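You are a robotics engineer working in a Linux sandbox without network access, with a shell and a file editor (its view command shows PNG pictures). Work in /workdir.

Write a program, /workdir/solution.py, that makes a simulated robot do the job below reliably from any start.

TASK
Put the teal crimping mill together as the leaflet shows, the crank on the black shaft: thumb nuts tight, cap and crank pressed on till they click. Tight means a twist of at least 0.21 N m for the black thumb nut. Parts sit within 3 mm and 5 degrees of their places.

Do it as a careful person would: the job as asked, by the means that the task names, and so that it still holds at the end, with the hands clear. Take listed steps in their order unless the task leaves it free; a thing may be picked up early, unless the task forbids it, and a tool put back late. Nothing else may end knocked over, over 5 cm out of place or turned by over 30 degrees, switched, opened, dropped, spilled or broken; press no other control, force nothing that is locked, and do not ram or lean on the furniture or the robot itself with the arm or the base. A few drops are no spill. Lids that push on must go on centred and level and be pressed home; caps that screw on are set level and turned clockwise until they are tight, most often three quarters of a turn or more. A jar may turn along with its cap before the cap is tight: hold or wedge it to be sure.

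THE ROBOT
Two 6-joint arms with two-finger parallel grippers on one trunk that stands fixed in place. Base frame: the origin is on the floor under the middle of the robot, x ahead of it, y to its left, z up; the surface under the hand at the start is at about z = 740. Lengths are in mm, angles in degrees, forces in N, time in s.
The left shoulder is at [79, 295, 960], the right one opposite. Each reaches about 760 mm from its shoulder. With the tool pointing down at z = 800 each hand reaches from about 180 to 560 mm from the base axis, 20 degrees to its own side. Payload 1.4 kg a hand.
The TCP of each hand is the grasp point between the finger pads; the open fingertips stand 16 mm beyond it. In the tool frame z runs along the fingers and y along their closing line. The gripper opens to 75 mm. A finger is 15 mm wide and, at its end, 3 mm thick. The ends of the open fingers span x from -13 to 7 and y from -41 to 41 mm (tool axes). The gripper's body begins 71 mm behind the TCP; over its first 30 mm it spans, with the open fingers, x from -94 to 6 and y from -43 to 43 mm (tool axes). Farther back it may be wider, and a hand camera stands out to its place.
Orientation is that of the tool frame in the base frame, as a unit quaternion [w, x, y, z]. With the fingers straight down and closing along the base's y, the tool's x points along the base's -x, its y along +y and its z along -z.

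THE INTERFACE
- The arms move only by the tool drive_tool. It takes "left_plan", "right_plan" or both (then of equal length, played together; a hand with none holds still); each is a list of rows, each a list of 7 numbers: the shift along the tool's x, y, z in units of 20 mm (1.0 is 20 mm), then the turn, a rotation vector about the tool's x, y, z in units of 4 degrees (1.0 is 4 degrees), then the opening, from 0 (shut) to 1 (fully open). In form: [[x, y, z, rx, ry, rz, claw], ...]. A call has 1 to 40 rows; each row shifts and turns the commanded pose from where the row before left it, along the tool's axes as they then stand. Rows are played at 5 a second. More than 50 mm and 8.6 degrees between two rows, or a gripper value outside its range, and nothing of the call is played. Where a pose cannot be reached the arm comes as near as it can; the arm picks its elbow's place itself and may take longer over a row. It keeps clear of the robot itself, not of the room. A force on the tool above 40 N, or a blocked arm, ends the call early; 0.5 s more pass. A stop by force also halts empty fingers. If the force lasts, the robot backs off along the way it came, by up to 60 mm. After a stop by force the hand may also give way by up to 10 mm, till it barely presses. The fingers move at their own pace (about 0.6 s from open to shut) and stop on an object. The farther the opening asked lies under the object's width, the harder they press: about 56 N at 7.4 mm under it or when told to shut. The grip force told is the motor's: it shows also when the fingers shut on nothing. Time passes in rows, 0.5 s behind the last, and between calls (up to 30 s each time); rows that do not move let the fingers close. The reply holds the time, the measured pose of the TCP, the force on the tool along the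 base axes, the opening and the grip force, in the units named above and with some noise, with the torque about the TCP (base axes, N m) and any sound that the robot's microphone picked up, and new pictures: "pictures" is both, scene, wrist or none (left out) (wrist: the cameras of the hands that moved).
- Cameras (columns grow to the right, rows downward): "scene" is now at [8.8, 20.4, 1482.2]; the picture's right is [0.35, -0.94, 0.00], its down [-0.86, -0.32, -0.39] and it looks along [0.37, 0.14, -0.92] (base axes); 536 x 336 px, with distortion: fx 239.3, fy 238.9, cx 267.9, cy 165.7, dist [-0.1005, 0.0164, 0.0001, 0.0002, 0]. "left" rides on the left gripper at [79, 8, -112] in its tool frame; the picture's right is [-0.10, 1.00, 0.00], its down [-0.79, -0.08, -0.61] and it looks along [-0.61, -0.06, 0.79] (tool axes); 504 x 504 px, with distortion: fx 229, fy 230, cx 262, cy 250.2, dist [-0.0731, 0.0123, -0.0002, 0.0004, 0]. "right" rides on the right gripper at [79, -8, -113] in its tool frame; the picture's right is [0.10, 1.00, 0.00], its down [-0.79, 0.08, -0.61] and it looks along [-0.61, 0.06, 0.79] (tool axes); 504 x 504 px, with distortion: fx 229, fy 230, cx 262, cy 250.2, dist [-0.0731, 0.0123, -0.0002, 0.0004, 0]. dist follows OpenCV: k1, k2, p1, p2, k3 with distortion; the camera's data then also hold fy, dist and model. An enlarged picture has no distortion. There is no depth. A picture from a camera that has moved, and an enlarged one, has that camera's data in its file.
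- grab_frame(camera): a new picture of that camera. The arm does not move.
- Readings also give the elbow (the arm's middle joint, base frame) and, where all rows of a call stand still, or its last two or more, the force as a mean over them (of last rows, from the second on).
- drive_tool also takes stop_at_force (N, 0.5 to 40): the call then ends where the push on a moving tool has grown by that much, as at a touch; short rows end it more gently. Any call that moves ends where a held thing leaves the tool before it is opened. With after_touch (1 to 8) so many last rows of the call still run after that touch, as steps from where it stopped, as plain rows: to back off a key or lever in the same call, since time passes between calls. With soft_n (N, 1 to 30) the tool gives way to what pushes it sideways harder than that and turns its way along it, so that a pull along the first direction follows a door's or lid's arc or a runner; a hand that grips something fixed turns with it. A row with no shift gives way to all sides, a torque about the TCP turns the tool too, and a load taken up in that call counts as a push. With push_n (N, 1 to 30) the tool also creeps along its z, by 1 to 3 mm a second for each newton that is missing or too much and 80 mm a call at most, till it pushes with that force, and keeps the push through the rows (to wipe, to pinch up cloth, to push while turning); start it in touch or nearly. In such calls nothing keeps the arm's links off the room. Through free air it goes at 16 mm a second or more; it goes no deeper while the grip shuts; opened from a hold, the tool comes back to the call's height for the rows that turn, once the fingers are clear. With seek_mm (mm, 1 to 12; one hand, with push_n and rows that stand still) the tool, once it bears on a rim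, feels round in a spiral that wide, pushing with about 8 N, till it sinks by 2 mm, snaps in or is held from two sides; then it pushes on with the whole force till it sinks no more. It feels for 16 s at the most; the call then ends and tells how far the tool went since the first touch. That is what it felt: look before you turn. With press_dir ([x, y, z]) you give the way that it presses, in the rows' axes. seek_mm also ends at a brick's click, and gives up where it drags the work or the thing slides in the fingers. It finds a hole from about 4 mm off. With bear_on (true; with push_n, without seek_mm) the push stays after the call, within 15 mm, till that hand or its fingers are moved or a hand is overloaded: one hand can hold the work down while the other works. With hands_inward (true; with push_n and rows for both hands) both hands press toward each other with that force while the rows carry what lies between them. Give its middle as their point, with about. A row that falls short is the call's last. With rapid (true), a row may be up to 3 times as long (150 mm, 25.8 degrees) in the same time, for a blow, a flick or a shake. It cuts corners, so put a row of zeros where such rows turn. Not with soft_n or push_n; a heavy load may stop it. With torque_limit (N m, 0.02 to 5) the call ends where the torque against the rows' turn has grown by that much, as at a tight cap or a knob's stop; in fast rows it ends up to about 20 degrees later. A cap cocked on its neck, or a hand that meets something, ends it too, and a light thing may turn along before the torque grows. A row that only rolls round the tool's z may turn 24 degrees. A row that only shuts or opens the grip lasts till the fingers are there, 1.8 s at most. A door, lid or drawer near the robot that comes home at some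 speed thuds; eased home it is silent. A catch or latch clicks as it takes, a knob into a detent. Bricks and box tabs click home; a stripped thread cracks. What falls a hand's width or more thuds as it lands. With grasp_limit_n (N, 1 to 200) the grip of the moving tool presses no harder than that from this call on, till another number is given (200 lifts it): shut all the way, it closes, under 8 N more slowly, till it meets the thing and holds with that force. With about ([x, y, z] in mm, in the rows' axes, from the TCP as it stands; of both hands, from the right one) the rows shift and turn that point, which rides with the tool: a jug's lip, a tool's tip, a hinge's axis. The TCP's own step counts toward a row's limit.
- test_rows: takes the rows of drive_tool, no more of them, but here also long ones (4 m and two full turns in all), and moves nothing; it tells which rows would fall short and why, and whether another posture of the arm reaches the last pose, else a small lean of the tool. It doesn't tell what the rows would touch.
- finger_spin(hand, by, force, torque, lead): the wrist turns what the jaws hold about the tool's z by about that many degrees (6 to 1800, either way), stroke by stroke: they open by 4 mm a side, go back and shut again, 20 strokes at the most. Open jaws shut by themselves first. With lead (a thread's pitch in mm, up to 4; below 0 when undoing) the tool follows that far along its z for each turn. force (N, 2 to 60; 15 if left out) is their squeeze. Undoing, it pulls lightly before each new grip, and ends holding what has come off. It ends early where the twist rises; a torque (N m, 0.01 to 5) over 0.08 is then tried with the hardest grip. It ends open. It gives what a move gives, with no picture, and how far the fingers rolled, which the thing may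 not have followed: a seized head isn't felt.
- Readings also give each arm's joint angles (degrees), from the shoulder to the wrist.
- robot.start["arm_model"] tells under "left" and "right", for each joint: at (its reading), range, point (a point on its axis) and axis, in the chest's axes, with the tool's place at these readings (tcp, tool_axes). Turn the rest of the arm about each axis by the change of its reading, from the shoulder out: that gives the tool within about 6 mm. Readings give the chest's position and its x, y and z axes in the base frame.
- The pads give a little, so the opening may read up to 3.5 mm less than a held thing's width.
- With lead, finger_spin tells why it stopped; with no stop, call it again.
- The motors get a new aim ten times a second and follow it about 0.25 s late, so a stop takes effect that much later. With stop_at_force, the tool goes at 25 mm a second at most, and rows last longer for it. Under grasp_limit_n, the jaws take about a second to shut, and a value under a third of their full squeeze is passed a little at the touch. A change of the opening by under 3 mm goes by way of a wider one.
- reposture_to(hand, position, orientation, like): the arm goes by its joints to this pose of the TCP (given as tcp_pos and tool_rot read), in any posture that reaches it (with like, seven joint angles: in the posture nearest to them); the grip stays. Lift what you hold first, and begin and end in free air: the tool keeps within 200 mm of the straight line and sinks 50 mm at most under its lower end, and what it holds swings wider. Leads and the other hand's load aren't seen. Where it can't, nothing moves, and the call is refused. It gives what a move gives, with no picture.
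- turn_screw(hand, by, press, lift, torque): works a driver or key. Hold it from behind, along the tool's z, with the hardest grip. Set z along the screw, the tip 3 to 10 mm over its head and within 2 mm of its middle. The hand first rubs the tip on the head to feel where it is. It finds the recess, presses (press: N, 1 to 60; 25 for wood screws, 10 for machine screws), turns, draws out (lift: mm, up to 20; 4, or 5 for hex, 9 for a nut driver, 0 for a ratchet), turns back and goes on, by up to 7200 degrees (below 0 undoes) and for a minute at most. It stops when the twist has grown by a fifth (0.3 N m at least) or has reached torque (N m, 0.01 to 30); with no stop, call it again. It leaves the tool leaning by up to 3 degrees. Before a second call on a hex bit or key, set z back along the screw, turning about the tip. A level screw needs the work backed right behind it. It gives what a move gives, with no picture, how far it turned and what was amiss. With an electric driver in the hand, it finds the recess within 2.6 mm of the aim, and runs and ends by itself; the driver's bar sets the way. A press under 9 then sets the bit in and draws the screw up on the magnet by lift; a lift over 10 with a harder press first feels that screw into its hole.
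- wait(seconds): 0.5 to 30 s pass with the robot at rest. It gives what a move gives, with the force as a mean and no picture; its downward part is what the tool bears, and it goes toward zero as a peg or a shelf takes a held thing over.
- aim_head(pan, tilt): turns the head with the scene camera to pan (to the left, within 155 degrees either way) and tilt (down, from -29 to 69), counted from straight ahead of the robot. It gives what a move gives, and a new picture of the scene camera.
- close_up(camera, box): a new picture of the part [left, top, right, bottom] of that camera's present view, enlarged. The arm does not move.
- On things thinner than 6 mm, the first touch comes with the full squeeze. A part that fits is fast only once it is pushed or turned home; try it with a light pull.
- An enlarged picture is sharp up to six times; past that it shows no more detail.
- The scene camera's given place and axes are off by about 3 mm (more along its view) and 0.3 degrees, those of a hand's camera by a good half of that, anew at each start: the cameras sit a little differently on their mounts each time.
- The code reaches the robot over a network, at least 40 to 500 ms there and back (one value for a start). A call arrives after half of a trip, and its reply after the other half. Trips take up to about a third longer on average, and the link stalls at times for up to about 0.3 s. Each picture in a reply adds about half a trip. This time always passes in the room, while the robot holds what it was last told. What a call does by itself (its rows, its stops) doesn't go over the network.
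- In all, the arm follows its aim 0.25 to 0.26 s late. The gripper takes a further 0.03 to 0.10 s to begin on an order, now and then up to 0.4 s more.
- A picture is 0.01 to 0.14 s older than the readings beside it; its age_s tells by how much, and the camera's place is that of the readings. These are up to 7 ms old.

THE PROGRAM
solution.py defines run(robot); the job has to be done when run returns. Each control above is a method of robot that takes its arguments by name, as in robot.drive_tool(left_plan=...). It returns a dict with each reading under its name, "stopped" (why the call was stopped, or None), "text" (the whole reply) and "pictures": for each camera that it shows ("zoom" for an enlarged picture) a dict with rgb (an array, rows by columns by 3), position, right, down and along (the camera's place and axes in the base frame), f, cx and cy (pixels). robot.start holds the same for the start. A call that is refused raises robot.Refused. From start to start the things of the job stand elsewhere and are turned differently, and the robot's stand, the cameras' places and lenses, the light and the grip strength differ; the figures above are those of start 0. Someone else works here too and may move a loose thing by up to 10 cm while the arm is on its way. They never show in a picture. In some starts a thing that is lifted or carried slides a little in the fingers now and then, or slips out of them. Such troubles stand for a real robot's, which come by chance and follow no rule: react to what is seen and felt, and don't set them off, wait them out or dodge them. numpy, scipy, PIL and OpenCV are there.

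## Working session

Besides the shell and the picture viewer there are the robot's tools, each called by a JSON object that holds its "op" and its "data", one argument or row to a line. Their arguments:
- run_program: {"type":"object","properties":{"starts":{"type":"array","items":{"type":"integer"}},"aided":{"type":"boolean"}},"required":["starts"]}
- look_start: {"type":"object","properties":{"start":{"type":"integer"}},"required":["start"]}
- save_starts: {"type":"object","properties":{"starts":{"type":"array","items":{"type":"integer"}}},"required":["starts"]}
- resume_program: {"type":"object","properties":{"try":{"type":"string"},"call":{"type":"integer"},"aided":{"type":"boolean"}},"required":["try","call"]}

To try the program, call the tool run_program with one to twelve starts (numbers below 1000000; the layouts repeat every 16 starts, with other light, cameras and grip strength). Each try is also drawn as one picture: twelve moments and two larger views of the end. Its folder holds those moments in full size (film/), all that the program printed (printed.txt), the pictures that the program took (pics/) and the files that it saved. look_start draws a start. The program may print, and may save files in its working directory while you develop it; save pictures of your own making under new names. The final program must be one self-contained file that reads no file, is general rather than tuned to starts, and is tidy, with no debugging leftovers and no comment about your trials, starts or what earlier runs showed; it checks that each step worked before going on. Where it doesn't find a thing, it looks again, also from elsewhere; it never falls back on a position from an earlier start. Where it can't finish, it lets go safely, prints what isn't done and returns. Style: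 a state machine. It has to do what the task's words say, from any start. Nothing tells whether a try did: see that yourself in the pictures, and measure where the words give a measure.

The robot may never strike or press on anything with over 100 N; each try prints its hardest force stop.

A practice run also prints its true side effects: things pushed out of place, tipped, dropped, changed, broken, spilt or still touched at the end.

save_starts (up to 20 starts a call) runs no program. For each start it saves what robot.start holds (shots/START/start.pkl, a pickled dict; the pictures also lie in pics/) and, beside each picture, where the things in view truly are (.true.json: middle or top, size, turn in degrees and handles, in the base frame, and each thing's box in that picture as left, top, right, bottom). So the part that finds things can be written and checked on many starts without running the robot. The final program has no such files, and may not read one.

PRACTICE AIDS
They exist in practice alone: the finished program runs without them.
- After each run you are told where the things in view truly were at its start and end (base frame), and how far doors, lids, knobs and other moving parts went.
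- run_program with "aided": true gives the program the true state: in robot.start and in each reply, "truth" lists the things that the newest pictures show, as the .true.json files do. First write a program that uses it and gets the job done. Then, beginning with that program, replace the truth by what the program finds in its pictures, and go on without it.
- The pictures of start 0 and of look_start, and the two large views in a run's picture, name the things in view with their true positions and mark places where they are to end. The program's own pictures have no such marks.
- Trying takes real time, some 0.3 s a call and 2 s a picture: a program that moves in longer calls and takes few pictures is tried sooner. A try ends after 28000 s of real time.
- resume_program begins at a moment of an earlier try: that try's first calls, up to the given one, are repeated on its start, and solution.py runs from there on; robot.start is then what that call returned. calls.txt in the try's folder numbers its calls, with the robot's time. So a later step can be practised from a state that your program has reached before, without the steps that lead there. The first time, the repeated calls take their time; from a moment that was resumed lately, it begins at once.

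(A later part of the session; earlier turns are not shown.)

```bash
cd /workdir; cat dev/src/h_job.py | tail -n +381
```

```text
    def grasp(self):
        move, arm, part = self.move, self.move.arm, self.move.part
        arm.set_opening(0, grasp_limit_n=200)
        if not -4.5 < arm.width - move.way.width < 2.5:
            raise Trouble(f"the fingers missed the {part.kind.name}")
        arm.part, arm.grip = part, inverse(arm.pose) @ part.pose
        arm.grip[1, 3] -= apply(arm.grip, apply(inverse(part.pose) @ move.source @ move.way.pose, (0, 0, 8)))[1]
        arm.astray = True
        arm.line(shift(z=30) @ arm.pose, pace=6)
        self.sight_grip(arm, [arm.look(apply(arm.pose @ arm.grip, part.kind.middle), part.kind.size + 10)])
        return self.carry if move.final else self.put_down

    def holding_pose(self, stand):
        """The tool pose that brings the held part to a stand."""
        arm = self.move.arm
        return levelled(arm.part.kind, stand @ self.move.way.pose @ arm.grip, stand) @ inverse(arm.grip)

    def put_down(self):
        move, arm = self.move, self.move.arm
        tool = self.holding_pose(move.target)
        self.travel(arm, shift(z=30) @ tool)
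        arm.line(shift(z=8) @ tool, pace=4)
        arm.line(shift(z=-5) @ tool, pace=2, force=0 * UP)
        arm.line(shift(z=-1) @ arm.pose, force=0 * UP)
        self.let_go(move.target, LOOSE)
        self.troubles += 0.5
        return self.survey

    def let_go(self, pose, gape):
        move, arm = self.move, self.move.arm
        arm.set_opening(max(move.way.width, arm.width) + gape)
        move.part.pose, arm.part, arm.astray = pose, None, True
        self.back_off(arm)

    def carry(self):
        aside = self.room.mill.pose[:3, 1] * (-11 if self.step.kind is BLACK else 0)
        self.travel(self.move.arm, self.holding_pose(shift(*aside[:2], self.step.slide + 14) @ self.move.target))
        return self.line_up

    # ---- states: putting a part on

    def offset(self):
        """The step from its target to where the held part is."""
        held = self.move.arm.pose @ self.move.arm.grip
        return difference(held, levelled(self.move.part.kind, held, self.move.target))

    def axes(self):
        return level_axes(self.move.target @ self.move.way.pose)

    def above(self, height, aside=(0, 0), tip=0.0):
        """The tool pose that holds the part so far above its target, tipped forward about the edge of its foot."""
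        move, arm = self.move, self.move.arm
        stand = move.target @ tipped(move.way.pose, tip) @ inverse(move.target)
        stand = stand @ levelled(arm.part.kind, arm.pose @ arm.grip, move.target)
        return shift(*np.array(aside) @ self.axes() + height * UP) @ stand @ inverse(arm.grip)

    def line_up(self):
        arm, slide = self.move.arm, self.step.slide
        for _ in range(3):
            self.sight_both(arm)
            far = np.linalg.norm(self.offset() * [1, 1, 0, 2, 2, 1]) > 6
            arm.line(self.above(slide + 10), pace=4)
            if not far:
                break
        return self.insert

    def hook_in(self, aside):
        """Dip the edge of a blunt foot into the hole, push it to the far wall and straighten up."""
        arm, slide, back = self.move.arm, self.step.slide, np.array(aside) - (2, 0)
        arm.line(self.above(slide + 9, back, TIPPED), self.above(slide + 5, back, TIPPED), pace=3)
        self.sight_both(arm)
        arm.line(self.above(slide + 2.5, back, TIPPED), pace=2)
        arm.line(self.above(slide - 1, back, TIPPED), pace=1, force=0 * UP)
        arm.line(*[self.above(slide - 1.5, back, TIPPED)] * 3, force=-3 * UP)
        arm.line(self.above(slide - 1.5, aside, TIPPED), pace=0.5, force=self.axes()[0] - 3 * UP)
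        arm.line(self.above(slide - 1.5, aside, -3), pace=1, force=self.axes()[0] - 3 * UP)

    def hover(self, height, aside):
        """Come down through free air to a height just over a rim, as truly as the joints allow."""
        arm = self.move.arm
        arm.line(self.above(height + 3, aside), pace=2)
        self.sight_both(arm)
        arm.line(self.above(height, aside), pace=1.5)
        for _ in range(2):
            if np.linalg.norm(self.offset()[:2] - (aside @ self.axes())[:2]) > 0.7:
                arm.line(self.above(height + 3, aside), self.above(height, aside), pace=1.5)

    def sink(self, aside):
        """Lower the part for as long as it follows; where it catches, push it down and toward the middle."""
        arm, step = self.move.arm, self.step
        for _ in range(14):
            height = self.offset()[2]
            arm.line(self.above(max(height - 7, step.rest - 2), aside), pace=1.2, force=0 * UP)
            say('      sink', self.offset())
            if step.rest + 1.5 < self.offset()[2] < height - 4.5:
                continue
            self.sight_both(arm)
            miss = self.offset()
            say('      miss', miss)
            if miss[2] < min(step.rest + 3, step.guided):
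                return True
            inward = aside @ self.axes() - np.r_[miss[:2], 0]
            arm.line(*[self.above(miss[2] - 2.5, aside)] * 4, force=inward / max(1, np.linalg.norm(inward)) - 4 * UP)
            say('      push', self.offset())
            if self.offset()[2] > miss[2] - 2:
                return miss[2] < step.guided
        return False

    def insert(self):
        arm, rim = self.move.arm, self.step.slide
        self.link.heard, self.pressed = "", False
        for aside in np.array(PROBES):
            if self.step.kind is BUSH:
                self.hook_in(aside)
            else:
                self.hover(rim + 2.5, aside)
            if self.sink(aside):
                return self.release
            rim = min(self.offset()[2], self.step.slide)
            arm.line(shift(z=5) @ arm.pose, pace=2, force=0 * UP)
        raise Trouble(f"the {arm.part.kind.name} does not go into its place")

    def release(self):
        move, arm = self.move, self.move.arm
        if self.step.kind is CAP:
            self.push_home(arm, 18)
        arm.line(arm.pose, arm.pose, force=0 * UP)
        move.part.mounted = True
        self.let_go(shift(z=0 if self.secured else self.step.rest) @ move.target, RELEASE)
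        return self.screw if self.step.kind is NUT else self.inspect

    # ---- states: making a part fast

    def inspect(self):
        """Measure how the part sits, and tell what it still needs."""
        self.check_mounted()
        kind, pose = self.step.kind, self.move.part.pose
        down = pose[2, 3] - self.seat[2, 3] < 2
        if kind is NUT:
            return self.finish if down and self.secured else self.screw
        if not (self.secured or down and (self.pressed or not self.step.rest)):
            return self.press
        return self.swing if kind is CRANK and abs(self.crank_error()) > 3 else self.finish

    def revisit(self):
        """Look at the seat from another side."""
        if not self.reach_over(from_above((0, 0, self.step.kind.points[:, 2].max() + 6), 30, 15)):
            raise Trouble("no hand gets a view of the seat")
        return self.inspect

    def push_home(self, arm, most):
        """Press straight down, harder and harder, until there is a click or the hand slides off."""
        force, first = 0, arm.pose
        while force < most and not self.link.clicked:
            force += 3
            arm.line(*[arm.pose] * 3, force=-force * UP)
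            say('      press', force, difference(arm.pose, first), arm.value('wrist_force'))
            if np.linalg.norm(difference(arm.pose, first)[:3]) > 8 + 0.3 * force:
                break
        for share in (0.6, 0.3, 0):
            arm.line(*[arm.pose] * 3, force=-share * force * UP)
        self.secured = self.link.clicked
        self.pressed = self.pressed or force >= most

    def press(self):
        kind = self.step.kind
        top = 23 if kind is CRANK else kind.points[:, 2].max()
        self.troubles += 0.5
        if not self.reach_over(from_above((0, 0, top + 4), -LOOSE, TIP)):
            raise Trouble(f"no hand has room to press the {kind.name}")
        self.close_in()
        arm = self.move.arm
        arm.line(shift(z=-7) @ arm.pose, pace=1.5, force=0 * UP)
        self.push_home(arm, 33 if self.step.rest else 9)
        self.back_off(arm)
        return self.inspect

    def grip_to_turn(self, ways, degrees):
        """Close in on the mounted part for a stroke as long as there is room for; gives the tool's poses along it."""
        for share in (1, 0.75, 0.5, 0.25):
            if self.reach_over(ways, np.linspace(0, share * degrees, 2 + int(abs(share * degrees) / 20))):
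                self.close_in()
                spins = np.linspace(0, share * degrees, 2 + int(abs(share * degrees) / 7.5))
                return [self.move.part.pose @ turn(z=spin) @ self.move.way.pose for spin in spins]
        raise Trouble(f"no hand has room to turn the {self.step.kind.name}")

    def grip_mounted(self, force):
        arm = self.move.arm
        arm.set_opening(0, grasp_limit_n=force)
        if abs(arm.width - self.move.way.width + 1) > 4:
            raise Trouble(f"the fingers missed the {self.step.kind.name}")

    def screw(self):
        part, self.secured = self.move.part, False
        self.troubles += 0.5
        arc = self.grip_to_turn(from_above((0, 0, 9), 28, 9, 4), -160)
        arm, drags = self.move.arm, []
        stroke = np.linalg.norm(difference(arc[-1], arc[0])[3:])
        for _ in range(int(2900 / stroke)):
            self.grip_mounted(20)
            lower = shift(z=max(self.seat[2, 3] - part.pose[2, 3], -stroke / 288))
            if not arm.line(*arc[1:], force=0 * UP, torque_limit=0.12):
                self.drag = np.median(drags) if len(drags) > 2 else self.drag
                return self.tighten
            drags.append(arm.value("moment")[2])
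            arm.set_opening(self.move.way.width + LOOSE)
            part.pose, arc = lower @ part.pose, [lower @ pose for pose in arc]
            arm.line(*arc[-2::-1])
        self.back_off(arm)
        return self.inspect

    def tighten(self):
        """Turn on in small steps with a hard grip until the twist exceeds the wrist's own drag by enough."""
        arm, way = self.move.arm, self.move.way
        arm.set_opening(way.width + LOOSE)
        start = self.move.part.pose
        now = rotvec(inverse(start) @ arm.pose @ inverse(way.pose))[2]
        arm.line(start @ turn(z=now) @ way.pose, start @ turn(z=min(now + 45, 0) if now < -100 else now) @ way.pose)
        now, twists = rotvec(inverse(start) @ arm.pose @ inverse(way.pose))[2], [0]
        self.grip_mounted(200)
        while not self.secured and len(twists) < 24:
            goal = start @ turn(z=now - 2 * len(twists)) @ way.pose
            arm.line(goal, goal, force=0 * UP)
            twists.append(arm.value("moment")[2] - max(self.drag, 0.05))
            say('      twist', len(twists), round(float(twists[-1]), 2), round(float(self.drag), 2), difference(arm.pose, goal), arm.width)
            self.secured = np.mean(twists[-2:]) > TWIST
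        arm.line(arm.pose, force=0 * UP)
        arm.set_opening(way.width + LOOSE)
        self.back_off(arm)
        return self.inspect

    def crank_error(self):
        """The turn that makes the crank point at the right post, as in the leaflet."""
        return wrap(heading(self.seat[:2, 0]) - 90 - heading(self.move.part.pose[:2, 0]))

    def swing(self):
        self.troubles += 0.5
        arc = self.grip_to_turn(from_above((44, 0, 40), 18, 9), self.crank_error())
        arm, move = self.move.arm, self.move
        self.grip_mounted(20)
        arm.line(*arc[1:], arc[-1], pace=4, force=0 * UP)
        arm.set_opening(move.way.width + LOOSE)
        move.part.pose = arc[-1] @ inverse(move.way.pose)
        self.back_off(arm)
        return self.inspect

    def finish(self):
        part = self.move.part
        part.pose = part.pose if part.kind is CRANK else self.seat
        self.done.append((self.todo.pop(0), part))
        self.move, self.troubles, self.room.shunned = None, 0, []
        return self.survey if self.todo else self.leave

    # ---- states: trouble and the end

    def recover(self):
        """Get the hand clear, then go on from what is known about the part."""
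        move = self.move
        if move is None:
            return self.survey if self.todo else self.leave
        arm, part = move.arm, move.part
        arm.command("wait", seconds=0.5)
        arm.load = np.zeros(3)
        self.room.shunned.append((arm.name, arm.pose, 1.5))
        if arm.part:
            part.pose = arm.pose @ arm.grip
            near = np.linalg.norm(part.pose[:2, 3] - self.seat[:2, 3]) < 12
            if abs(arm.width - move.way.width + 1) > 3.5:
                self.upset.add(part.kind)
            if arm.width > 2.5:
                return self.set_aside(near * (self.seat[2, 3] + self.step.slide + 14 - part.pose[2, 3]))
            arm.part, part.pose, part.mounted = None, shift(z=self.step.rest) @ move.target, near and move.final
        elif arm.opening == 0 and arm.width > 2:
            arm.set_opening(min(arm.width + LOOSE, FULL_OPENING))
        if self.room.gap(apply(arm.pose, hand_points(arm.width)), []).min() < 15:
            self.back_off(arm)
        if part.mounted:
            return self.revisit
        self.move = None
        if part.kind in self.upset:
            part.pose = None
        return self.survey

    def set_aside(self, rise):
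        """Lift the held part clear and find a place on the bench for it, so that it can be taken anew."""
        move, arm = self.move, self.move.arm
        if rise > 0:
            arm.line(shift(z=rise) @ arm.pose, pace=3, force=0 * UP)
        aside = self.best_move(move.part, move)
        if not np.isfinite(aside.cost):
            return self.carry if move.final else self.put_down
        self.move = aside
        return self.put_down

    def leave(self):
        self.park()
        print("The mill is put together.")

    def give_up(self):
        """Put down what is held, take the hands away and tell what is left."""
        for state in (self.recover, self.park):
            try:
                if state() == self.put_down:
                    self.put_down()
            except Trouble as trouble:
                print(f"While letting go: {trouble}.")
        print("Not done:", ", ".join(step.name for step in self.todo) or "parking the hands")

    def run(self, state=None):
        state = state or self.start
        while state:
            try:
                state = state()
            except Trouble as trouble:
                print(f"Trouble: {trouble}.")
                self.troubles += 1
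                state = self.recover
            if state and self.troubles > PATIENCE:
                return self.give_up()


def run(robot):
    Job(robot).run()
```

```bash
cd /workdir; cat dev/src/f_arm.py dev/src/d_parts.py
```

```text
# -------------------------------------------------------------------- hand

FULL_OPENING, TIP = 75.0, 15.0
HOUSINGS = [Block("black", (-94, -43, -101), (6, 43, -60)), Block("black", (65, -21, -130), (93, 21, -100))]


def finger_edge(z):
    """Tool x of the sloped side of a finger at this depth."""
    return np.interp(z, (-52, -40, -20, 0, TIP), (-94, -65, -41, -20, -6))


def finger_thickness(z):
    return np.interp(z, (-60, -40, -12, TIP), (25, 20, 7, 3))


def hand_points(opening):
    """Points on the fingers, the gripper's body, its motor and its camera, in the tool frame."""
    points = [(x, side * (opening / 2 + y), z) for z in (TIP, 9, 2, -6, -15, -25, -36, -48)
              for x in np.linspace(finger_edge(z), 6.5, int(2 + (6.5 - finger_edge(z)) / (8 if z > -20 else 20)))
              for y in (0, finger_thickness(z)) for side in (-1, 1)]
    half = max(43, opening / 2 + 25)
    points += [(x, y, -60) for x in np.linspace(-94, 6, 8) for y in (-half, -half / 2, 0, half / 2, half)]
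    points += [(x, y, -101) for x in (-94, -44, 6) for y in (-43, 43)]
    points += [point for z in (-135, -170) for point in circle((-44, 0, z), 33, 6)[:, :3]]
    points += [(79 + x, y, -114 + z) for x in (-14, 14) for y in (-21, 0, 21) for z in (-16, 14)]
    return np.array(points + [(25, 0, -118), (48, 0, -116)], float)


def hand_gap(points, opening):
    """Distance from points in the tool frame to the fingers, the gripper's body and the camera."""
    x, y, z = points[..., 0], np.abs(points[..., 1]) - opening / 2, points[..., 2]
    fingers = np.max([0.72 * (finger_edge(z) - x), x - 6.5, z - TIP, -y, 0.95 * (y - finger_thickness(z)), -60 - z], 0)
    return np.min([fingers, *(block.distance(points) for block in HOUSINGS)], 0)


def hand_screens(opening):
    """The fingers and the gripper's body as solids that hide things from the hand's camera."""
    fingers = [Convex([(1, 0, 0), (0, 0, 1), (0, 0, -1), (0, -side, 0), (0, side, flare), (-0.71, 0, 0.71)],
                      [7.5, end, 66, 0.3 - opening / 2, opening / 2 + thick, 16])
               for side in (-1, 1) for flare, end, thick in ((0.2, TIP + 1, 7), (0.5, 0, 1))]
    return fingers + [Block("black", (-94, -45, -130), (8, 45, -64))]


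def finger_wires(opening):
    wires, z = [], 14.76
    for side in (-1, 1):
        inner, outer = side * (opening / 2 - 0.33), side * opening / 2
        corner = (-6.1, inner, z - 1)
        wires += [Wire("black", (6.5, outer + side * 6.44, -8), (6.5, outer + side * 2.76, z - 2), (0, side, 0), 14),
                  Wire("black", (6.5, inner + side * 2, z), (6.5, inner + side * 0.3, z), (0, 0, 1), 4),
                  Wire("black", (5, inner, z), corner, (0, -side, 1), 10),
                  Wire("black", corner, (-27.3, inner, -15), (-1, 0, 1), 14)]
    return wires


class Trouble(Exception):
    """A step did not go as it should."""


class Link:
    """The robot, with its latest readings and the sounds heard since they were last cleared."""

    def __init__(self, robot):
        self.robot, self.reading, self.heard = robot, robot.start, ""

    def call(self, control, **arguments):
        try:
            reply = getattr(self.robot, control)(**arguments)
        except self.robot.Refused as refusal:
            raise Trouble(f"{control} was refused: {refusal}") from refusal
        if "left_tcp_pos" in reply:
            self.reading = reply
        self.heard += reply["text"]
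        return reply

    @property
    def clicked(self):
        return "snap" in self.heard or "click" in self.heard

    def close_up(self, camera, view, points):
        """An enlarged picture of what the camera's view shows of these points."""
        pixels = view.project(points)
        box = np.r_[np.maximum(pixels.min(0), 0), np.minimum(pixels.max(0), view.size)]
        if min(box[2:] - box[:2]) < 8:
            raise Trouble("the thing to be looked at is out of view")
        return self.call("close_up", camera=camera, box=box.tolist())["pictures"]["zoom"]


class Arm:
    """One arm. Poses are true ones; a filter learns from pictures how far the readings are off."""

    LOCAL = np.array([2.2, 2.2, 2.2, 0.4, 0.4, 0.5])
    STIFFNESS = np.radians([80, 80, 80, 8, 8, 10]) * 1000
    PLAY = np.array([0.13, 0.36, 0.24, 0.27, 0.06, 0.2])

    def __init__(self, link, name):
        start = link.robot.start
        self.link, self.name = link, name
        chest = frame(nearest_rotation(np.array(start["chest axes"]).T), start["chest position"])
        self.kin = Kinematics(start["arm_model"][name], chest)
        self.error = np.zeros(15)
        self.doubt = np.diag(np.r_[np.full(6, 2.5), np.full(3, 8.0), self.LOCAL] ** 2)
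        self.mount, self.lens = np.zeros(3), start["pictures"][name]
        self.take_reading()
        self.lens_pose = inverse(self.read) @ View(self.lens).pose
        self.aim, self.opening, self.astray = self.read, self.width, True
        self.sag, self.play, self.led, self.load = np.zeros(6), np.zeros(6), self.angles, np.zeros(3)
        self.part, self.grip = None, None
        self.calibrated = False

    def value(self, key):
        return np.array(self.link.reading[f"{self.name}_{key}"], float)

    def take_reading(self):
        self.read = frame(Rotation.from_quat(np.roll(self.value("tool_rot"), -1)).as_matrix(), self.value("tcp_pos"))

    @property
    def width(self):
        return float(self.value("width"))

    @property
    def angles(self):
        q, told = self.kin.solve(self.read)[0], self.value("joint angles")[Kinematics.JOINTS]
        return q if np.abs(q - told).max() < 3 else told

    @property
    def pose(self):
        return self.placed(self.angles)

    def placed(self, q):
        return nudged(shift(*self.error[6:9]) @ self.kin.forward(q + self.error[:6]), self.error[9:])

    def solve(self, poses):
        """The joint readings at which the tool truly has these poses, and the elbow and wrist points."""
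        poses = shift(*-self.error[6:9] - self.error[9:12]) @ poses
        poses[..., :3, :3] = rotation(-self.error[12:]) @ poses[..., :3, :3]
        q, elbow, knuckle = self.kin.solve(poses)
        return q - self.error[:6], elbow, knuckle

    def drift(self, before):
        """Let the local part of the error fade with the way that the joints have gone."""
        way = np.linalg.norm(self.angles - before)
        keep = math.exp(-way / 40 - 0.04 * min(way, 1))
        fade = np.r_[np.ones(9), np.full(6, keep)]
        self.error *= fade
        self.doubt = self.doubt * np.outer(fade, fade) + np.diag(np.r_[np.zeros(9), (1 - keep ** 2) * self.LOCAL ** 2])

    def rows(self, aims):
        rows, last = [], self.aim
        for aim in aims:
            step = inverse(last) @ aim
            rows.append([*(step[:3, 3] / 20), *(rotvec(step) / 4), float(np.clip(self.opening / FULL_OPENING, 0, 1))])
            last = aim
        return rows

    def command(self, control, **arguments):
        """Call a control that moves this arm in a way of its own."""
        before = self.angles
        reply = self.link.call(control, **arguments)
        self.take_reading()
        self.aim, self.astray = self.read, True
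        self.drift(before)
        return reply

    def drive(self, aims, **options):
        """Play commanded poses; gives why they were stopped, or None."""
        astray = self.astray
        for first in range(0, len(aims), 40):
            batch = aims[first:first + 40]
            reply = self.command("drive_tool", **{self.name + "_plan": self.rows(batch)}, **options)
            if reply["stopped"]:
                return reply["stopped"]
            if "out of reach" in reply["text"]:
                return "out of reach"
            self.aim, self.astray = batch[-1], astray
        return None

    def glide(self, knots, force=None, **options):
        """Pass through joint angles, leading each joint by its sag, its friction and the force to be put on."""
        aims, first, last = [], self.angles, self.angles
        load = np.zeros(3) if force is None else np.array(force, float)
        for index, q in enumerate(knots):
            tool, axes, points = self.kin.chain(q)
            push = self.load + (load - self.load) * min(1, (index + 1) / min(3, len(knots)))
            led = q + np.cross(axes, tool[:3, 3] - points) @ push / self.STIFFNESS
            self.play = np.clip(self.play + (led - (self.led if index or self.load.any() else last)) / 0.12, -1, 1)
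            last, self.led = q, led
            aims += steps(aims[-1] if aims else self.aim, self.kin.forward(led + self.sag + self.PLAY * self.play), 45, 8.4)
        self.load, stopped = load, self.drive(aims, **options)
        if stopped:
            self.load = np.zeros(3)
            if not ("torque_limit" in options and "torque" in stopped):
                raise Trouble(f"the {self.name} hand was stopped: {stopped}")
        elif force is None:
            self.sag += (last - self.angles) * (1 if self.astray or np.abs(last - first).max() > 8 else 0.6)
            self.astray = False
        return not stopped

    def line(self, *poses, pace=8.0, force=None, **options):
        """Move along straight lines through poses, by pace millimetres a row; without a force, in free air."""
        way = [self.pose]
        for pose in poses:
            way += steps(way[-1], pose, pace, min(7.6, pace))
        knots = self.solve(np.array(way[1:]))[0]
        if self.kin.margin(knots).min() < -3:
            raise Trouble(f"the {self.name} arm does not reach there")
        return self.glide(knots, force, **options)

    def settle(self, pose, within=1.0, tries=3):
        """Move to a pose in free air and work off what the soft joints leave over."""
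        for _ in range(tries):
            miss, sag = np.linalg.norm(difference(pose, self.pose)), self.sag.copy()
            if miss > within:
                self.line(pose)
                if np.linalg.norm(difference(pose, self.pose)) > max(4, 0.7 * miss):
                    self.sag = sag
                    raise Trouble(f"something holds up the {self.name} hand")

    def allows(self, pose):
        """Whether the robot lets the tool come down to this pose, with a little to spare toward its trunk."""
        knots = self.solve(np.array([pose @ shift(z=-30), shift(-3, 0, -3) @ pose]))[0]
        aims = [self.kin.forward(q + self.sag) for q in (*np.linspace(self.angles, knots[0], 18)[1:], knots[1])]
        return f"{len(aims)} (row" not in self.link.call("test_rows", **{self.name + "_plan": self.rows(aims)})["text"]

    def set_opening(self, opening, **options):
        self.opening = opening
        self.drive([self.aim], **options)

    def view(self, picture):
        """A hand picture with the camera where it truly is."""
        view = View(picture)
        self.read = view.pose @ inverse(self.lens_pose)
        return self.attach(view)

    @property
    def camera(self):
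        return shift(*-self.mount) @ self.lens_pose

    def attach(self, view):
        view.pose, view.screens = self.pose @ self.camera, [(hand_screens(self.width), self.pose)]
        return view

    def look(self, centre=None, radius=0.0):
        """A new picture, enlarged to the ball of this radius where a centre is given."""
        if centre is None:
            return self.view(self.link.call("grab_frame", camera=self.name)["pictures"][self.name])
        lens = View(self.lens)
        lens.pose = self.pose @ self.camera
        ball = centre + radius * np.r_[lens.pose[:3, :2].T, -lens.pose[:3, :2].T]
        return self.view(self.link.close_up(self.name, lens, ball))

    def sway(self, point):
        """How the error terms move the things that the camera sees at this point."""
        tool, axes, points = self.kin.chain(self.angles + self.error[:6])
        motion = np.c_[np.r_[np.radians(np.cross(axes, tool[:3, 3] - points)).T, axes.T], np.eye(6, 3), np.eye(6)]
        motion[:3] += np.radians(np.cross(motion[3:].T, point - tool[:3, 3])).T
        return -motion

    def prior(self, pose, own):
        """Prior for seeing a body whose pose has the prior own."""
        sway = self.sway(pose[:3, 3])
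        return np.linalg.cholesky(sway @ self.doubt @ sway.T + own @ own.T)

    def learn(self, views, fit, pose, own):
        """Share out a fit's offset between the hand's error and the body's pose; gives the body's pose."""
        sway, before = self.sway(pose[:3, 3]), self.pose
        both = sway @ self.doubt @ sway.T + own @ own.T
        share = np.linalg.solve(both, difference(fit.pose, pose))
        cross = self.doubt @ sway.T
        self.error += cross @ share
        self.doubt -= cross @ fit.information @ np.linalg.solve(np.eye(6) + both @ fit.information, cross.T)
        self.doubt = (self.doubt + self.doubt.T) / 2
        pose = nudged(pose, own @ own.T @ share)
        correction = pose @ inverse(fit.pose)
        self.error[9:] += difference(correction @ before, self.pose)
        for view in views:
            view.pose = correction @ view.pose
            view.screens = [(solids, correction @ place) for solids, place in view.screens]
        return pose

    def fit_fingers(self):
        """Find where the camera sits on the hand from the outline of the open fingers."""
        view, tool = self.look(apply(self.pose, (0, 0, 8)), self.width / 2 + 14), self.pose
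        view.screens = []
        fit = align([view], finger_wires(self.width), tool, spread(1.7, 1.7, 1.7, 0.1, 0.1, 0.1), tries=600)
        if fit.support > 0.6:
            self.mount += apply(inverse(tool), fit.pose[:3, 3])
        return fit.support > 0.6


# ------------------------------------------------------------------- parts

ROLLER_Y, POST_Y = 15.0, 64.0
BASE_TOP, POST_TOP, STUD_TOP, BRIDGE_TOP, BUSH_SEAT = 16.0, 87.0, 107.0, 95.0, 8.0


class Kind:
    """A kind of part: its solids, its symmetry about z, and how it rests: as laid out, and on the bare bench."""

    def __init__(self, name, paint, solids, rests, symmetry=0, radius=10.0, holder=0.0):
        self.name, self.paint, self.solids, self.symmetry, self.radius = name, paint, solids, symmetry, radius
        eyes = [np.array([x, y, 500.0]) for x, y in ((500, 0), (0, 500))]
        self.points = np.vstack([solid.edges(eye)[:, :3] for solid in solids for eye in eyes])
        self.middle = self.mark = (self.points.min(0) + self.points.max(0)) / 2
        self.size = np.linalg.norm(self.points - self.middle, axis=1).max()
        self.balls = np.array([(*solid.at, z, radius) for solid in solids if isinstance(solid, Drum)
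                               for radius in [max(solid.radii)] if solid.high - solid.low > 2 * radius
                               for z in np.arange(solid.high - 0.6 * radius, solid.low, -radius)]).reshape(-1, 4)
        self.stages = [self.resting(turn(*rest)) for rest in rests]
        self.rests = [shift(z=holder)] * bool(holder) + self.stages
        self.laid_out = self.rests if symmetry == 360 else self.rests[:1]

    def resting(self, pose):
        """The pose shifted to lie on the plane z = 0 with its middle over the origin."""
        return shift(*-apply(pose, self.middle)[:2], -apply(pose, self.points)[:, 2].min()) @ pose

    def lowest(self, pose):
        return apply(pose, self.points)[:, 2].min()

    def squared(self, pose):
        """A round part's pose, spun about its axis so that its x axis is level."""
        if self.symmetry or abs(pose[2, 2]) > 0.95:
            return pose
        return pose @ turn(z=-math.degrees(math.atan2(pose[2, 0], pose[2, 1])))

    def yaws(self, rest, step):
        """The turns about the vertical that make this rest look different."""
        period = self.symmetry if abs(rest[2, 2]) > 0.99 else 360
        return np.arange(0, max(period, 1), step)


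def bored(paint, radius, height, at=(0, 0)):
    return [Bore(paint, radius, height, at), Bore(paint, radius, 0, at, facing=-1)]


def roller(paint, length):
    return [Drum("grey", 14.25, 18, 78.2, slack=0.5), Drum(paint, 2.65, 0, 2, top=4, rims=(True, False)),
            Drum(paint, 4, 2, 18, rims=(False, False)), Drum(paint, 4, 78.2, length - 2, rims=(False, False)),
            Drum(paint, 4, length - 2, length, top=2.65, rims=(False, True))]


UPRIGHT, FLIPPED, LYING = (0, 0, 0), (180, 0, 0), (90, 0, 0)
MILL = Kind("base", "teal", [
    Block("teal", (-40.1, -85, 0.1), (40.1, 85, 15.8), trim=3), Block("teal", (-12.3, -105.5, 0), (12.3, 105.5, 2.7)),
    *(solid for side in (-1, 1) for solid in (
        Bore("teal", 7.45, BASE_TOP, (0, side * ROLLER_Y)), Drum("grey", 8.94, BASE_TOP, POST_TOP, (0, side * POST_Y)),
        Drum("grey", 3.9, POST_TOP, STUD_TOP - 1.5, (0, side * POST_Y), rims=(True, False)),
        Drum("grey", 3.9, STUD_TOP - 1.5, STUD_TOP, (0, side * POST_Y), top=2.95, rims=(False, True))))], [UPRIGHT], 180, 45)
BUSH = Kind("brass bush", "brass", [
    Drum("brass", 11, 8, 17.45), Drum("brass", 11, 17.45, 18, top=10.45, rims=(False, True)),
    Drum("brass", 7.1, 0, 8, rims=(True, False)), *bored("brass", 4.3, 18)],
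    [UPRIGHT, FLIPPED, LYING, (64, 0, 0)])
SILVER = Kind("silver shafted roller", "grey", roller("grey", 111.7), [LYING], radius=16)
BLACK = Kind("black shafted roller", "black", roller("black", 121), [LYING], radius=9, holder=8)
BLACK.mark = np.array([0, 0, 100.0])
BRIDGE = Kind("bridge bar", "teal", [
    Block("teal", (-16, -78.6, 0.1), (16, 78.6, 8), trim=3.5),
    *(rim for y in (-POST_Y, -ROLLER_Y, ROLLER_Y, POST_Y) for rim in bored("teal", 4.66, 8, (0, y)))],
    [UPRIGHT], 180, 45, holder=18)
NUT = Kind("thumb nut", "black", [
    Drum("black", 13.6, 5.15, 16, slack=0.6), Drum("black", 7.7, 0, 5.15, rims=(True, False)),
    *bored("black", 4.37, 16)], [UPRIGHT, FLIPPED, LYING], radius=13)
GEAR = Kind("gear", "grey", [
    Drum("grey", 14.7, 0, 6, slack=0.9), Drum("grey", 8.96, 6, 15.52), *bored("grey", 4.37, 15.92)],
    [UPRIGHT, FLIPPED, (118, 0, 0)], radius=13)
CAP = Kind("shaft cap", "red", [
    Drum("red", 7.97, 0.25, 11.2), Drum("red", 7.97, 11.2, 12.85, top=6, rims=(False, False)),
    Bore("red", 4.3, 0, facing=-1)], [UPRIGHT, FLIPPED, LYING], radius=8)
CRANK = Kind("crank", "red", [
    Drum("red", 9, 0, 18, rims=(True, False)), Block("red", (-8, -7.7, 18), (52, 7.7, 23), trim=2, slack=0.4),
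    Drum("brown", 6.1, 23, 33, (44, 0), top=9, rims=(False, False), slack=0.3),
    Drum("brown", 9.1, 33, 48, (44, 0), top=8.3, rims=(False, True), slack=0.5), Bore("red", 4.3, 0, facing=-1)],
    [LYING, (-90, 0, 0)], 360, 22)


class Part:
    """One part: where it is believed to be, whether that is on the mill, and whether the last survey showed it."""

    def __init__(self, kind):
        self.kind, self.pose, self.mounted, self.seen = kind, None, False, False

    @property
    def body(self):
        return self.kind.solids, self.pose

    @property
    def middle(self):
        return apply(self.pose, self.kind.middle)
```

```bash
cd /workdir; cat dev/src/g_plan.py; cat dev/trace.py
```

```text
# ---------------------------------------------------------------- planning

APPROACH, LOOSE, RELEASE, STANDOFF = 16.0, 10.0, 6.0, 32.0
UPRIGHT_WRIST, TIPPED = 12.0, 12.0


class Room:
    """What the hands have to keep clear of."""

    CELL, CORNER, SIZE = 4.0, np.array([140.0, -660.0]), (170, 330)
    LOW, TALL = 27.0, 170.0

    def __init__(self, parts):
        self.parts, self.mill = parts, Part(MILL)
        self.low = self.tall = self.open = self.holders = None
        self.shunned = []

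    def bodies(self, *skip):
        return [part.body for part in (self.mill, *self.parts) if part.pose is not None and part not in skip]

    def chart(self, survey):
        """Map what stands on the bench besides the parts: their wooden holders are low, the rest counts as tall."""
        if self.holders is None:
            self.holders = [part.middle for part in self.parts if part.kind in (BLACK, BRIDGE) and part.seen]
        cells = np.stack(np.meshgrid(*map(np.arange, self.SIZE), indexing="ij"), -1) * self.CELL + self.CORNER
        pixels = survey.view.project(np.dstack([cells, np.full(self.SIZE, BENCH)])).astype(np.float32)
        known = survey.covered(self.bodies(), 7)
        things = (survey.bare == 0) & ~known & ~survey.view.masked
        wood = things & (paint_map(survey.rgb, "wood") > 0.5)
        wood = cv2.morphologyEx(np.uint8(wood), cv2.MORPH_OPEN, disc(3))
        holders = cv2.dilate(cv2.morphologyEx(wood, cv2.MORPH_OPEN, disc(12)), disc(5)) > 0
        tall = cv2.morphologyEx(np.uint8(things & ~holders), cv2.MORPH_OPEN, disc(14))
        bare, wood, tall = (cv2.remap(np.uint8(mask), pixels, None, cv2.INTER_NEAREST, borderMode=mode)
                            for mask, mode in ((survey.bare, cv2.BORDER_CONSTANT), (wood, cv2.BORDER_CONSTANT),
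                                               (tall, cv2.BORDER_REPLICATE)))
        front = np.flatnonzero(bare.any(1))[0] + 3
        wood[:front] = tall[:front] = 0
        near = np.any([np.linalg.norm(cells - spot[:2], axis=-1) < 150 for spot in self.holders] or [wood], 0)
        tall |= cv2.morphologyEx(wood, cv2.MORPH_OPEN, disc(2)) & ~near
        self.low, self.tall, self.open = (
            self.CELL * (cv2.distanceTransform(1 - mask, cv2.DIST_L2, 3) - cv2.distanceTransform(mask, cv2.DIST_L2, 3))
            for mask in (wood, tall, 1 - bare))

    def lookup(self, chart, points):
        index = np.clip(np.rint((points[..., :2] - self.CORNER) / self.CELL).astype(int), 0, np.array(self.SIZE) - 1)
        return chart[index[..., 0], index[..., 1]]

    def clutter_gap(self, points):
        height = points[..., 2] - BENCH
        return np.minimum(np.maximum(self.lookup(self.low, points), height - self.LOW),
                          np.maximum(self.lookup(self.tall, points) + 0.2 * height, height - self.TALL))

    @staticmethod
    def trunk_gap(points):
        """Distance to the bar that carries the arms, less the room that the robot keeps round it."""
        return np.hypot(np.maximum(points[..., 0] - 150, 0), np.maximum(points[..., 2] - 845, 0)) - 15

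    def gap(self, points, skip):
        """Distance from points to the bench, the mill and the parts."""
        gap = points[..., 2] - BENCH
        for solids, pose in self.bodies(*skip):
            near = np.linalg.norm(points - pose[:3, 3], axis=-1) < (75 if solids in SMALL else 170)
            if near.any():
                gap[near] = np.minimum(gap[near], body_gap(solids, apply(inverse(pose), points[near])))
        return gap

    def measure(self, arm, poses, opening, skip, load=()):
        """For tool poses: the gaps left to things and to clutter, and how far from the fingertips each gap lies."""
        _, elbow, knuckle = arm.solve(poses)
        points = np.vstack([hand_points(opening), *load])
        spots = np.einsum("nij,kj->nki", poses[:, :3, :3], points) + poses[:, None, :3, 3]
        limb = np.nan_to_num(np.stack([knuckle + (elbow - knuckle) * k for k in (0, 0.25, 0.5)], 1))
        spots, girth = np.concatenate([spots, limb], 1), np.r_[np.zeros(len(points)), 36, 32, 32]
        lever = np.tile(np.r_[np.hypot(points[:, 0], points[:, 2] - TIP), 200, 200, 200], (len(poses), 1))
        gap = np.minimum(self.gap(spots, skip), self.trunk_gap(spots - (arm.pose - arm.read)[:3, 3])) - girth
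        balls = np.vstack([np.c_[apply(part.pose, part.kind.balls[:, :3]), part.kind.balls[:, 3]]
                           for part in (self.mill, *self.parts) if part.pose is not None and part not in skip])
        local = np.einsum("nji,nkj->nki", poses[:, :3, :3], balls[:, :3] - poses[:, None, :3, 3])
        return (np.c_[gap, hand_gap(local, opening) - balls[:, 3]], self.clutter_gap(spots) - girth,
                np.c_[lever, np.minimum(np.hypot(local[..., 0], local[..., 2] - TIP), 200)])

    def cost(self, arm, poses, opening, skip):
        """How awkward each tool pose is; infinite where it is out of reach or touches something."""
        cost, margin = np.full(len(poses), np.inf), arm.kin.margin(arm.solve(poses)[0])
        reached = margin > 3
        if reached.any():
            gap, clutter, lever = self.measure(arm, poses[reached], opening, skip)
            slack = ((gap - 0.7 - 0.04 * lever) / (3 + 0.1 * lever)).min(1)
            lever = lever[:, :clutter.shape[1]]
            clutter = np.maximum(1 - (clutter - 0.7 - 0.04 * lever) / (3 + 0.1 * lever), 0) * (0.3 + lever / 100)
            cost[reached] = (2 * ramp(margin[reached], 14, 3) ** 2 + np.where(slack < 0, np.inf, ramp(slack, 1, 0) ** 2)
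                             + clutter.max(1) + 3 * clutter.mean(1))
        for name, pose, weight in self.shunned:
            turned = np.linalg.norm(poses[:, :3, :3] - pose[:3, :3], axis=(1, 2)) * 40
            apart = np.hypot(np.linalg.norm(poses[:, :3, 3] - pose[:3, 3], axis=1), turned)
            cost += weight * ramp(apart, 40, 10) * (name == arm.name)
        return cost

    def blindness(self, arm, tools, aims, skip):
        """For each tool pose, the cost of things that stand between the camera and the origin of an aim."""
        eyes, spots = (tools @ arm.lens_pose)[:, None, :3, 3], aims[:, None, :3, 3]
        return 3 * ramp(self.gap(spots + unit(eyes - spots) * np.arange(28, 130, 8)[:, None], skip).min(1), 8, 0)

    def free_places(self, part):
        """Poses in which a part may be put down on the open bench."""
        kind, spots, places = part.kind, [], []
        grid = np.array([(x, y, BENCH + 14) for x in range(230, 520, 12) for y in range(-300, 301, 12)], float)
        merit = np.minimum(self.lookup(self.open, grid), kind.size + 45) - np.linalg.norm(grid[:, :2] - (300, 0), axis=1) / 12
        for spot in grid[np.argsort(-merit)]:
            if len(spots) < 4 and all(np.linalg.norm(spot - other) > 90 for other in spots):
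                poses = [shift(*spot[:2], BENCH) @ turn(z=yaw) @ rest for rest in kind.stages for yaw in kind.yaws(rest, 30)]
                prints = [apply(pose, kind.points) * (1, 1, 0) + spot[2] * UP for pose in poses]
                free = [pose for pose, points in zip(poses, prints)
                        if min(self.lookup(self.open, points).min(), self.gap(points, [part]).min()) > 11]
                spots += [spot] * bool(free)
                places += free
        return places

    def route(self, arm, goal):
        """Joint angles along a free way for the hand and what it holds, or None."""
        ends = np.array([arm.pose, goal])
        load = [apply(arm.grip, arm.part.kind.points[::4])] if arm.part else []

        def gaps(poses):
            gap, clutter, _ = self.measure(arm, poses, max(arm.width, arm.opening), [arm.part], load)
            return np.minimum(gap.min(1), clutter.min(1) + 5)

        def spare(a, b):
            poses = np.array([arm.placed(q) for q in between(a, b, 4)])
            from_ends = np.linalg.norm(poses[:, None, :3, 3] - ends[:, :3, 3], axis=-1)
            return (gaps(poses) - np.minimum((end_gaps - 3 + 0.12 * from_ends).min(1), 22)).min()

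        end_gaps, knots, exits = gaps(ends), arm.solve(ends)[0], []
        if np.isnan(knots).any():
            return None
        for end, knot in zip(ends, knots):
            inward = unit(arm.kin.base[:2] - end[:2, 3])
            vias = np.array([shift(*back, rise) @ end for rise in (0, 40, 80, 130, 190)
                             for back in ((0, 0), 70 * inward, (-70, 0), 150 * inward)])
            vias = np.clip(arm.solve(vias)[0], arm.kin.low + 2, arm.kin.high - 2)
            exits.append([(q, spare(knot, q)) for q in vias if arm.kin.margin(q) > 0])
        pairs = [(np.abs(np.diff([knots[0], a, b, knots[1]], axis=0))[:, :4].max(1).sum() - 30 * min(c, d, 0), a, b,
                  min(c, d)) for a, c in exits[0] for b, d in exits[1]]
        best, way = -6, None
        for _, a, b, outer in sorted(pairs, key=lambda pair: pair[0])[:150]:
            least = min(outer, spare(a, b)) if outer > best else outer
            if least > best:
                best, way = least, np.vstack([between(knots[0], a, 1), between(a, b, 1), between(b, knots[1], 1)])
            if best > -1:
                break
        return way


def between(a, b, step):
    return np.linspace(a, b, int(np.abs(b - a).max() / step) + 2)[1:]


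def body_gap(solids, points):
    return np.min([solid.distance(points) for solid in solids], 0)


SMALL = [kind.solids for kind in (BUSH, NUT, GEAR, CAP)]


class Grasp:
    """The tool's pose in the frame of a part, the part's width there and how much the grasp is disliked."""

    def __init__(self, pose, width, cost):
        self.pose, self.width, self.cost = pose, width, cost


def pinch(point, lean, width, depth, floor=None, spin=0.0, cost=0.0):
    """A grasp at a point on an upright axis, depth beyond the TCP, with the fingertips kept above a floor."""
    pose = tool_pose(point, spin, lean) @ shift(-lean / 15 if abs(lean) < 45 else 0, 0, -depth)
    if floor is not None and abs(lean) < 90:
        pose = shift(z=max(0, floor - apply(pose, [(6.5, 0, TIP), (-6, 0, TIP)])[:, 2].min())) @ pose
    return Grasp(pose, width, cost + min(abs(lean - UPRIGHT_WRIST) / 30, 1.5) ** 2 * 0.6)


def grasps(kind):
    """The ways to hold a kind of part; those of round parts may be spun about the part's axis."""
    steep, flat = (12, 0, 22, 32, 44, -12, -25), (-60, -48, 60, 90, -90)
    if kind in (SILVER, BLACK):
        top = kind.points[:, 2].max()
        ways = [pinch((0, 0, top - 14), lean, 7.8, 0) for lean in steep]
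        ways += [pinch((0, 0, z), lean, 28.4, 6, cost=z / 200) for lean in (*flat, 68) for z in (45, 62)]
        ways += [pinch((0, 0, 50), lean, 28.4, 11, cost=1.5) for lean in (90, -90, 70, -70, 115, -115)]
    elif kind is BRIDGE:
        ways = [pinch((0, 0, 4), lean, 32, 7, floor, spin, cost) for lean in steep for spin in (90, -90)
                for floor, cost in ((-2.5, 0), (2, 1))]
    elif kind is CRANK:
        ways = [pinch((x, 0, z), lean, 18, depth, spin=spin, cost=abs(lean) / 90) for x, z in ((0, 9), (44, 37))
                for lean, depth in ((60, 11.5), (75, 10.5), (90, 9.5), (-60, 11.5), (-75, 10.5), (-90, 9.5), (110, 11))
                for spin in (90, -90)]
        ways += [Grasp(shift(x, 0, 20.5) @ turn(x=side) @ pinch((0, 0, 0), lean, 5, 9, -5.5, spin).pose, 5,
                       1 + (lean / 45) ** 2)
                 for side in (90, -90) for x, spin in ((21, 180), (25, 0)) for lean in (0, 20, 35, -20)]
    else:
        z, width, floor = {BUSH: (13, 22, 9.3), NUT: (10, 28, 3), GEAR: (11, 18, 7.3), CAP: (6, 16, 2.2)}[kind]
        ways = [pinch((0, 0, z), lean, width, 9, floor) for lean in (*steep, *flat)]
        ways += [pinch((0, 0, z), lean, width, 10, cost=0.5) for lean in (135, -135, 165)]
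        if kind is BUSH:
            ways += [pinch((0, 0, z), lean, width, 9, floor + 2.7, cost=0.4) for lean in (0, 12, 32, 38, 44)]
    return [way for way in ways if all(
        body_gap(kind.solids, apply(way.pose, hand_points(way.width + extra))).min() > -0.3 for extra in (2.5, APPROACH))]


def level_axes(tool):
    """Level directions for a tool pose: away from the hand's camera, and along the closing line."""
    ahead = unit(np.cross(tool[:3, 1], UP))
    return np.array([ahead, np.cross(UP, ahead)])


def tipped(tool, degrees):
    """The turn that tips an upright part, held in this way, forward about the edge of its foot."""
    ahead, across = level_axes(tool)
    return shift(*7 * ahead) @ turn(*degrees * across) @ shift(*-7 * ahead)


class Reach:
    """For a part at each of some poses, each hand and each grasp: the cost, and the part's best spin for it."""

    def __init__(self, room, arms, part, poses, ways, rise, placing, spin=10):
        spins = [turn(z=degrees) for degrees in range(0, 360 if part.kind.symmetry == 0 else 1, spin)]
        stands = np.array([pose @ spun for pose in poses for spun in spins])
        self.cost = np.full((len(poses), len(arms), len(ways)), np.inf)
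        self.stand = np.zeros((*self.cost.shape, 4, 4))
        for i, arm in enumerate(arms):
            for j, way in enumerate(ways):
                tools, opening = stands @ way.pose, way.width + (RELEASE / 2 if placing else APPROACH)
                cost = room.cost(arm, tools, opening, [part])
                others = [tools @ shift(z=-STANDOFF), shift(z=rise) @ tools]
                if placing and part.kind is BUSH:
                    others.append(stands @ shift(z=6) @ tipped(way.pose, TIPPED) @ way.pose)
                for other in others:
                    good = np.isfinite(cost)
                    cost[good] += 0.3 * room.cost(arm, other[good], opening, [part])
                good = np.isfinite(cost)
                cost[good] += room.blindness(arm, tools[good], stands[good] @ shift(*part.kind.middle), [part])
                cost = cost.reshape(len(poses), -1)
                self.cost[:, i, j] = cost.min(1)
                self.stand[:, i, j] = stands[np.arange(len(poses)) * len(spins) + cost.argmin(1)]

# ---- development tracing
import pickle,os,time,sys,traceback
np.set_printoptions(precision=1,suppress=True,linewidth=200)
_T=open('trace.txt','w') if os.getcwd()!='/workdir' else sys.stdout
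_N=[0,0];_J=[None];_R=[]
def say(*a):
    print(*a,file=_T,flush=True)
def _overlay(view,solids,pose,others,name):
    im=np.clip(view.rgb[:,:,::-1],0,255).astype(np.uint8).copy()
    for u in Outline(view,solids,pose,list(others)).pixels: cv2.circle(im,tuple(np.int32(u*16)),14,(255,0,255),-1,cv2.LINE_AA,4)
    os.makedirs('ov',exist_ok=True);cv2.imwrite(f'ov/{name}.jpg',im)
_align=align
def align(views,solids,pose,prior,others=(),tries=1200):
    fit=_align(views,solids,pose,prior,others,tries)
    if views[0].size[0]<600:
        who=sys._getframe(1).f_code.co_name;who=sys._getframe(2).f_code.co_name if who[0]=='<' else who;_N[1]+=1
        say(f'    {_N[0]:03d}_{_N[1]} {who} sup {fit.support:.2f} n{fit.count} d',difference(fit.pose,pose))
        _overlay(views[0],solids,fit.pose,others,f'{_N[0]:03d}_{_N[1]}_{who}')
        J=_J[0];m=J.move if J else None
        with open('fits.pkl','ab') as f: pickle.dump(dict(id=f'{_N[0]:03d}_{_N[1]}',who=who,kind=next((k.name for k in KINDS if k.solids is solids),'mill'),pose=pose,fit=fit.pose,prior=prior,support=fit.support,
            views=[dict(f=v.focal[0],c=v.centre+.5,pose=v.pose.copy(),tool=v.screens[0][1].copy() if v.screens else None,width=getattr(v,'width',None),read=getattr(v,'read',None)) for v in views],done=len(J.done) if J else 0,mill=J.room.mill.pose if J else None,truth=list(_R)),f)
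    return fit
_attach=Arm.attach
def _tattach(self,view):
    view.width=self.width
    if not hasattr(view,'read'): view.read=view.pose.copy()
    return _attach(self,view)
Arm.attach=_tattach
_call=Link.call
def _tcall(self,control,**kw):
    J=_J[0];r=_call(self,control,**kw);_N[0]+=1;_N[1]=0
    if control=='test_rows':
        if 'short' in r['text']: say('  test',r['text'][-230:])
    elif control not in('close_up','grab_frame'):
        t=[l for l in r['text'].split('\n') if l and not l.startswith(('left_','right_','chest','head','t:','pictures','truth')) and 'joints allow' not in l]
        h='left' if 'left_plan' in kw or kw.get('hand')=='left' else 'right'
        o={k:(np.round(v,2).tolist() if k!='hand' else v) for k,v in kw.items() if not k.endswith('_plan')}
        if h+'_width' in r: say(f'  {_N[0]:03d} {control[:6]} {h[0]} n{len(kw.get(h+"_plan",[]))}',o or '','F',np.array(r[h+'_wrist_force']),'w',r[h+'_width'],*t)
    if 'truth' in r and r['truth']: _R[:]=r['truth']['things'] if isinstance(r['truth'],dict) else r['truth']
    return r
Link.call=_tcall
_glide=Arm.glide
def _tglide(self,knots,force=None,**o):
    r=_glide(self,knots,force,**o)
    if force is None:
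        d=difference(self.kin.forward(knots[-1]),self.read)
        if np.linalg.norm(d)>3: say('      residual',d,'sag',self.sag)
    return r
Arm.glide=_tglide
_fp=Crew.find_parts
def _tfp(self,survey):
    _fp(self,survey)
    if self.unseen():
        say('      unseen',[p.kind.name for p in self.unseen()]);os.makedirs('ov',exist_ok=True)
        cv2.imwrite(f'ov/{_N[0]:03d}_survey.png',np.clip(survey.view.rgb[:,:,::-1],0,255).astype(np.uint8))
        v=survey.view;pickle.dump((np.clip(v.rgb,0,255).astype(np.uint8),v.focal,v.centre,v.dist,v.pose),open(f'ov/{_N[0]:03d}_survey.pkl','wb'))
Crew.find_parts=_tfp
def _traced(self,state):
    name=state.__name__;_J[0]=self;m=self.move
    save(self,name);say(f'{name} [{_N[0]}] t={self.link.reading["t"]:.0f}',self.todo[0].name if self.todo else '')
    if name=='survey' and len(self.done)>=STOP: return None
    try: r=state()
    except Trouble as e: say('  !!',e);raise
    m=self.move
    if name=='plan' and m: say('   ',round(m.cost,1),m.arm.name,'final' if m.final else 'stage','lean',round(angle(m.way.pose[:3,2],-UP)),'w',m.way.width,'from',m.part.pose[:3,3],'to',m.target[:3,3],round(heading(m.target[:2,0])))
    elif m and m.part.pose is not None and self.todo:
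        p=m.arm.pose@m.arm.grip if m.arm.part else m.part.pose
        say('    = off target',difference(p,levelled(m.part.kind,p,m.target)),*(('grip',difference(m.arm.grip,levelled(m.part.kind,m.arm.grip,inverse(m.way.pose)))) if m.arm.part else ()))
        near=[t for t in _R if m.part.kind.name in t['name']]
        if near and name!='carry':
            t=min(near,key=lambda t:np.linalg.norm(t['centre']-apply(p,m.part.kind.middle)));say('    truth',t['centre'],'tilt',t['tilt'],'yaw',t['yaw'],'z',t['foot_top_z'],'believed',apply(p,m.part.kind.middle))
    return r
KINDS=[MILL,*SEARCH_ORDER]
class _P(pickle.Pickler):
    def persistent_id(s,o):
        if isinstance(o,Link): return ('link',0)
        if isinstance(o,Kind): return ('kind',KINDS.index(o))
        if isinstance(o,Step): return ('step',STEPS.index(o))
        if isinstance(o,(Job,Arm,Room,Part,Move,Grasp)): return None
sys.modules.setdefault('dbgmod',type(sys)('dbgmod'))
for _c in list(globals().values()):
    if isinstance(_c,type) and _c.__module__==__name__: _c.__module__='dbgmod';setattr(sys.modules['dbgmod'],_c.__name__,_c)
def save(job,name):
    os.makedirs('st',exist_ok=True)
    with open(f'st/{_N[0]}_{name}.pkl','wb') as f: _P(f).dump(job)
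def load(robot,path):
    link=Link(robot)
    class U(pickle.Unpickler):
        def persistent_load(s,i): return link if i[0]=='link' else KINDS[i[1]] if i[0]=='kind' else STEPS[i[1]]
    _N[0]=int(os.path.basename(path).split('_')[0]);job=U(open(path,'rb')).load();job.ways={k:grasps(k) for k in SEARCH_ORDER};[a.take_reading() for a in job.arms if 'left_tcp_pos' in robot.start];return job
def run(robot):
    try:
        if RESUME:
            job=load(robot,RESUME);name=os.path.basename(RESUME)[:-4].split('_',1)[1]
            if 'experiment' in globals(): experiment(job)
            else: job.run(getattr(job,name))
        else:
            job=Job(robot);_J[0]=job
            if 'setup' in globals() and setup(job): return
            job.run()
    except Exception: say(traceback.format_exc()[-900:]);print('crashed')
```

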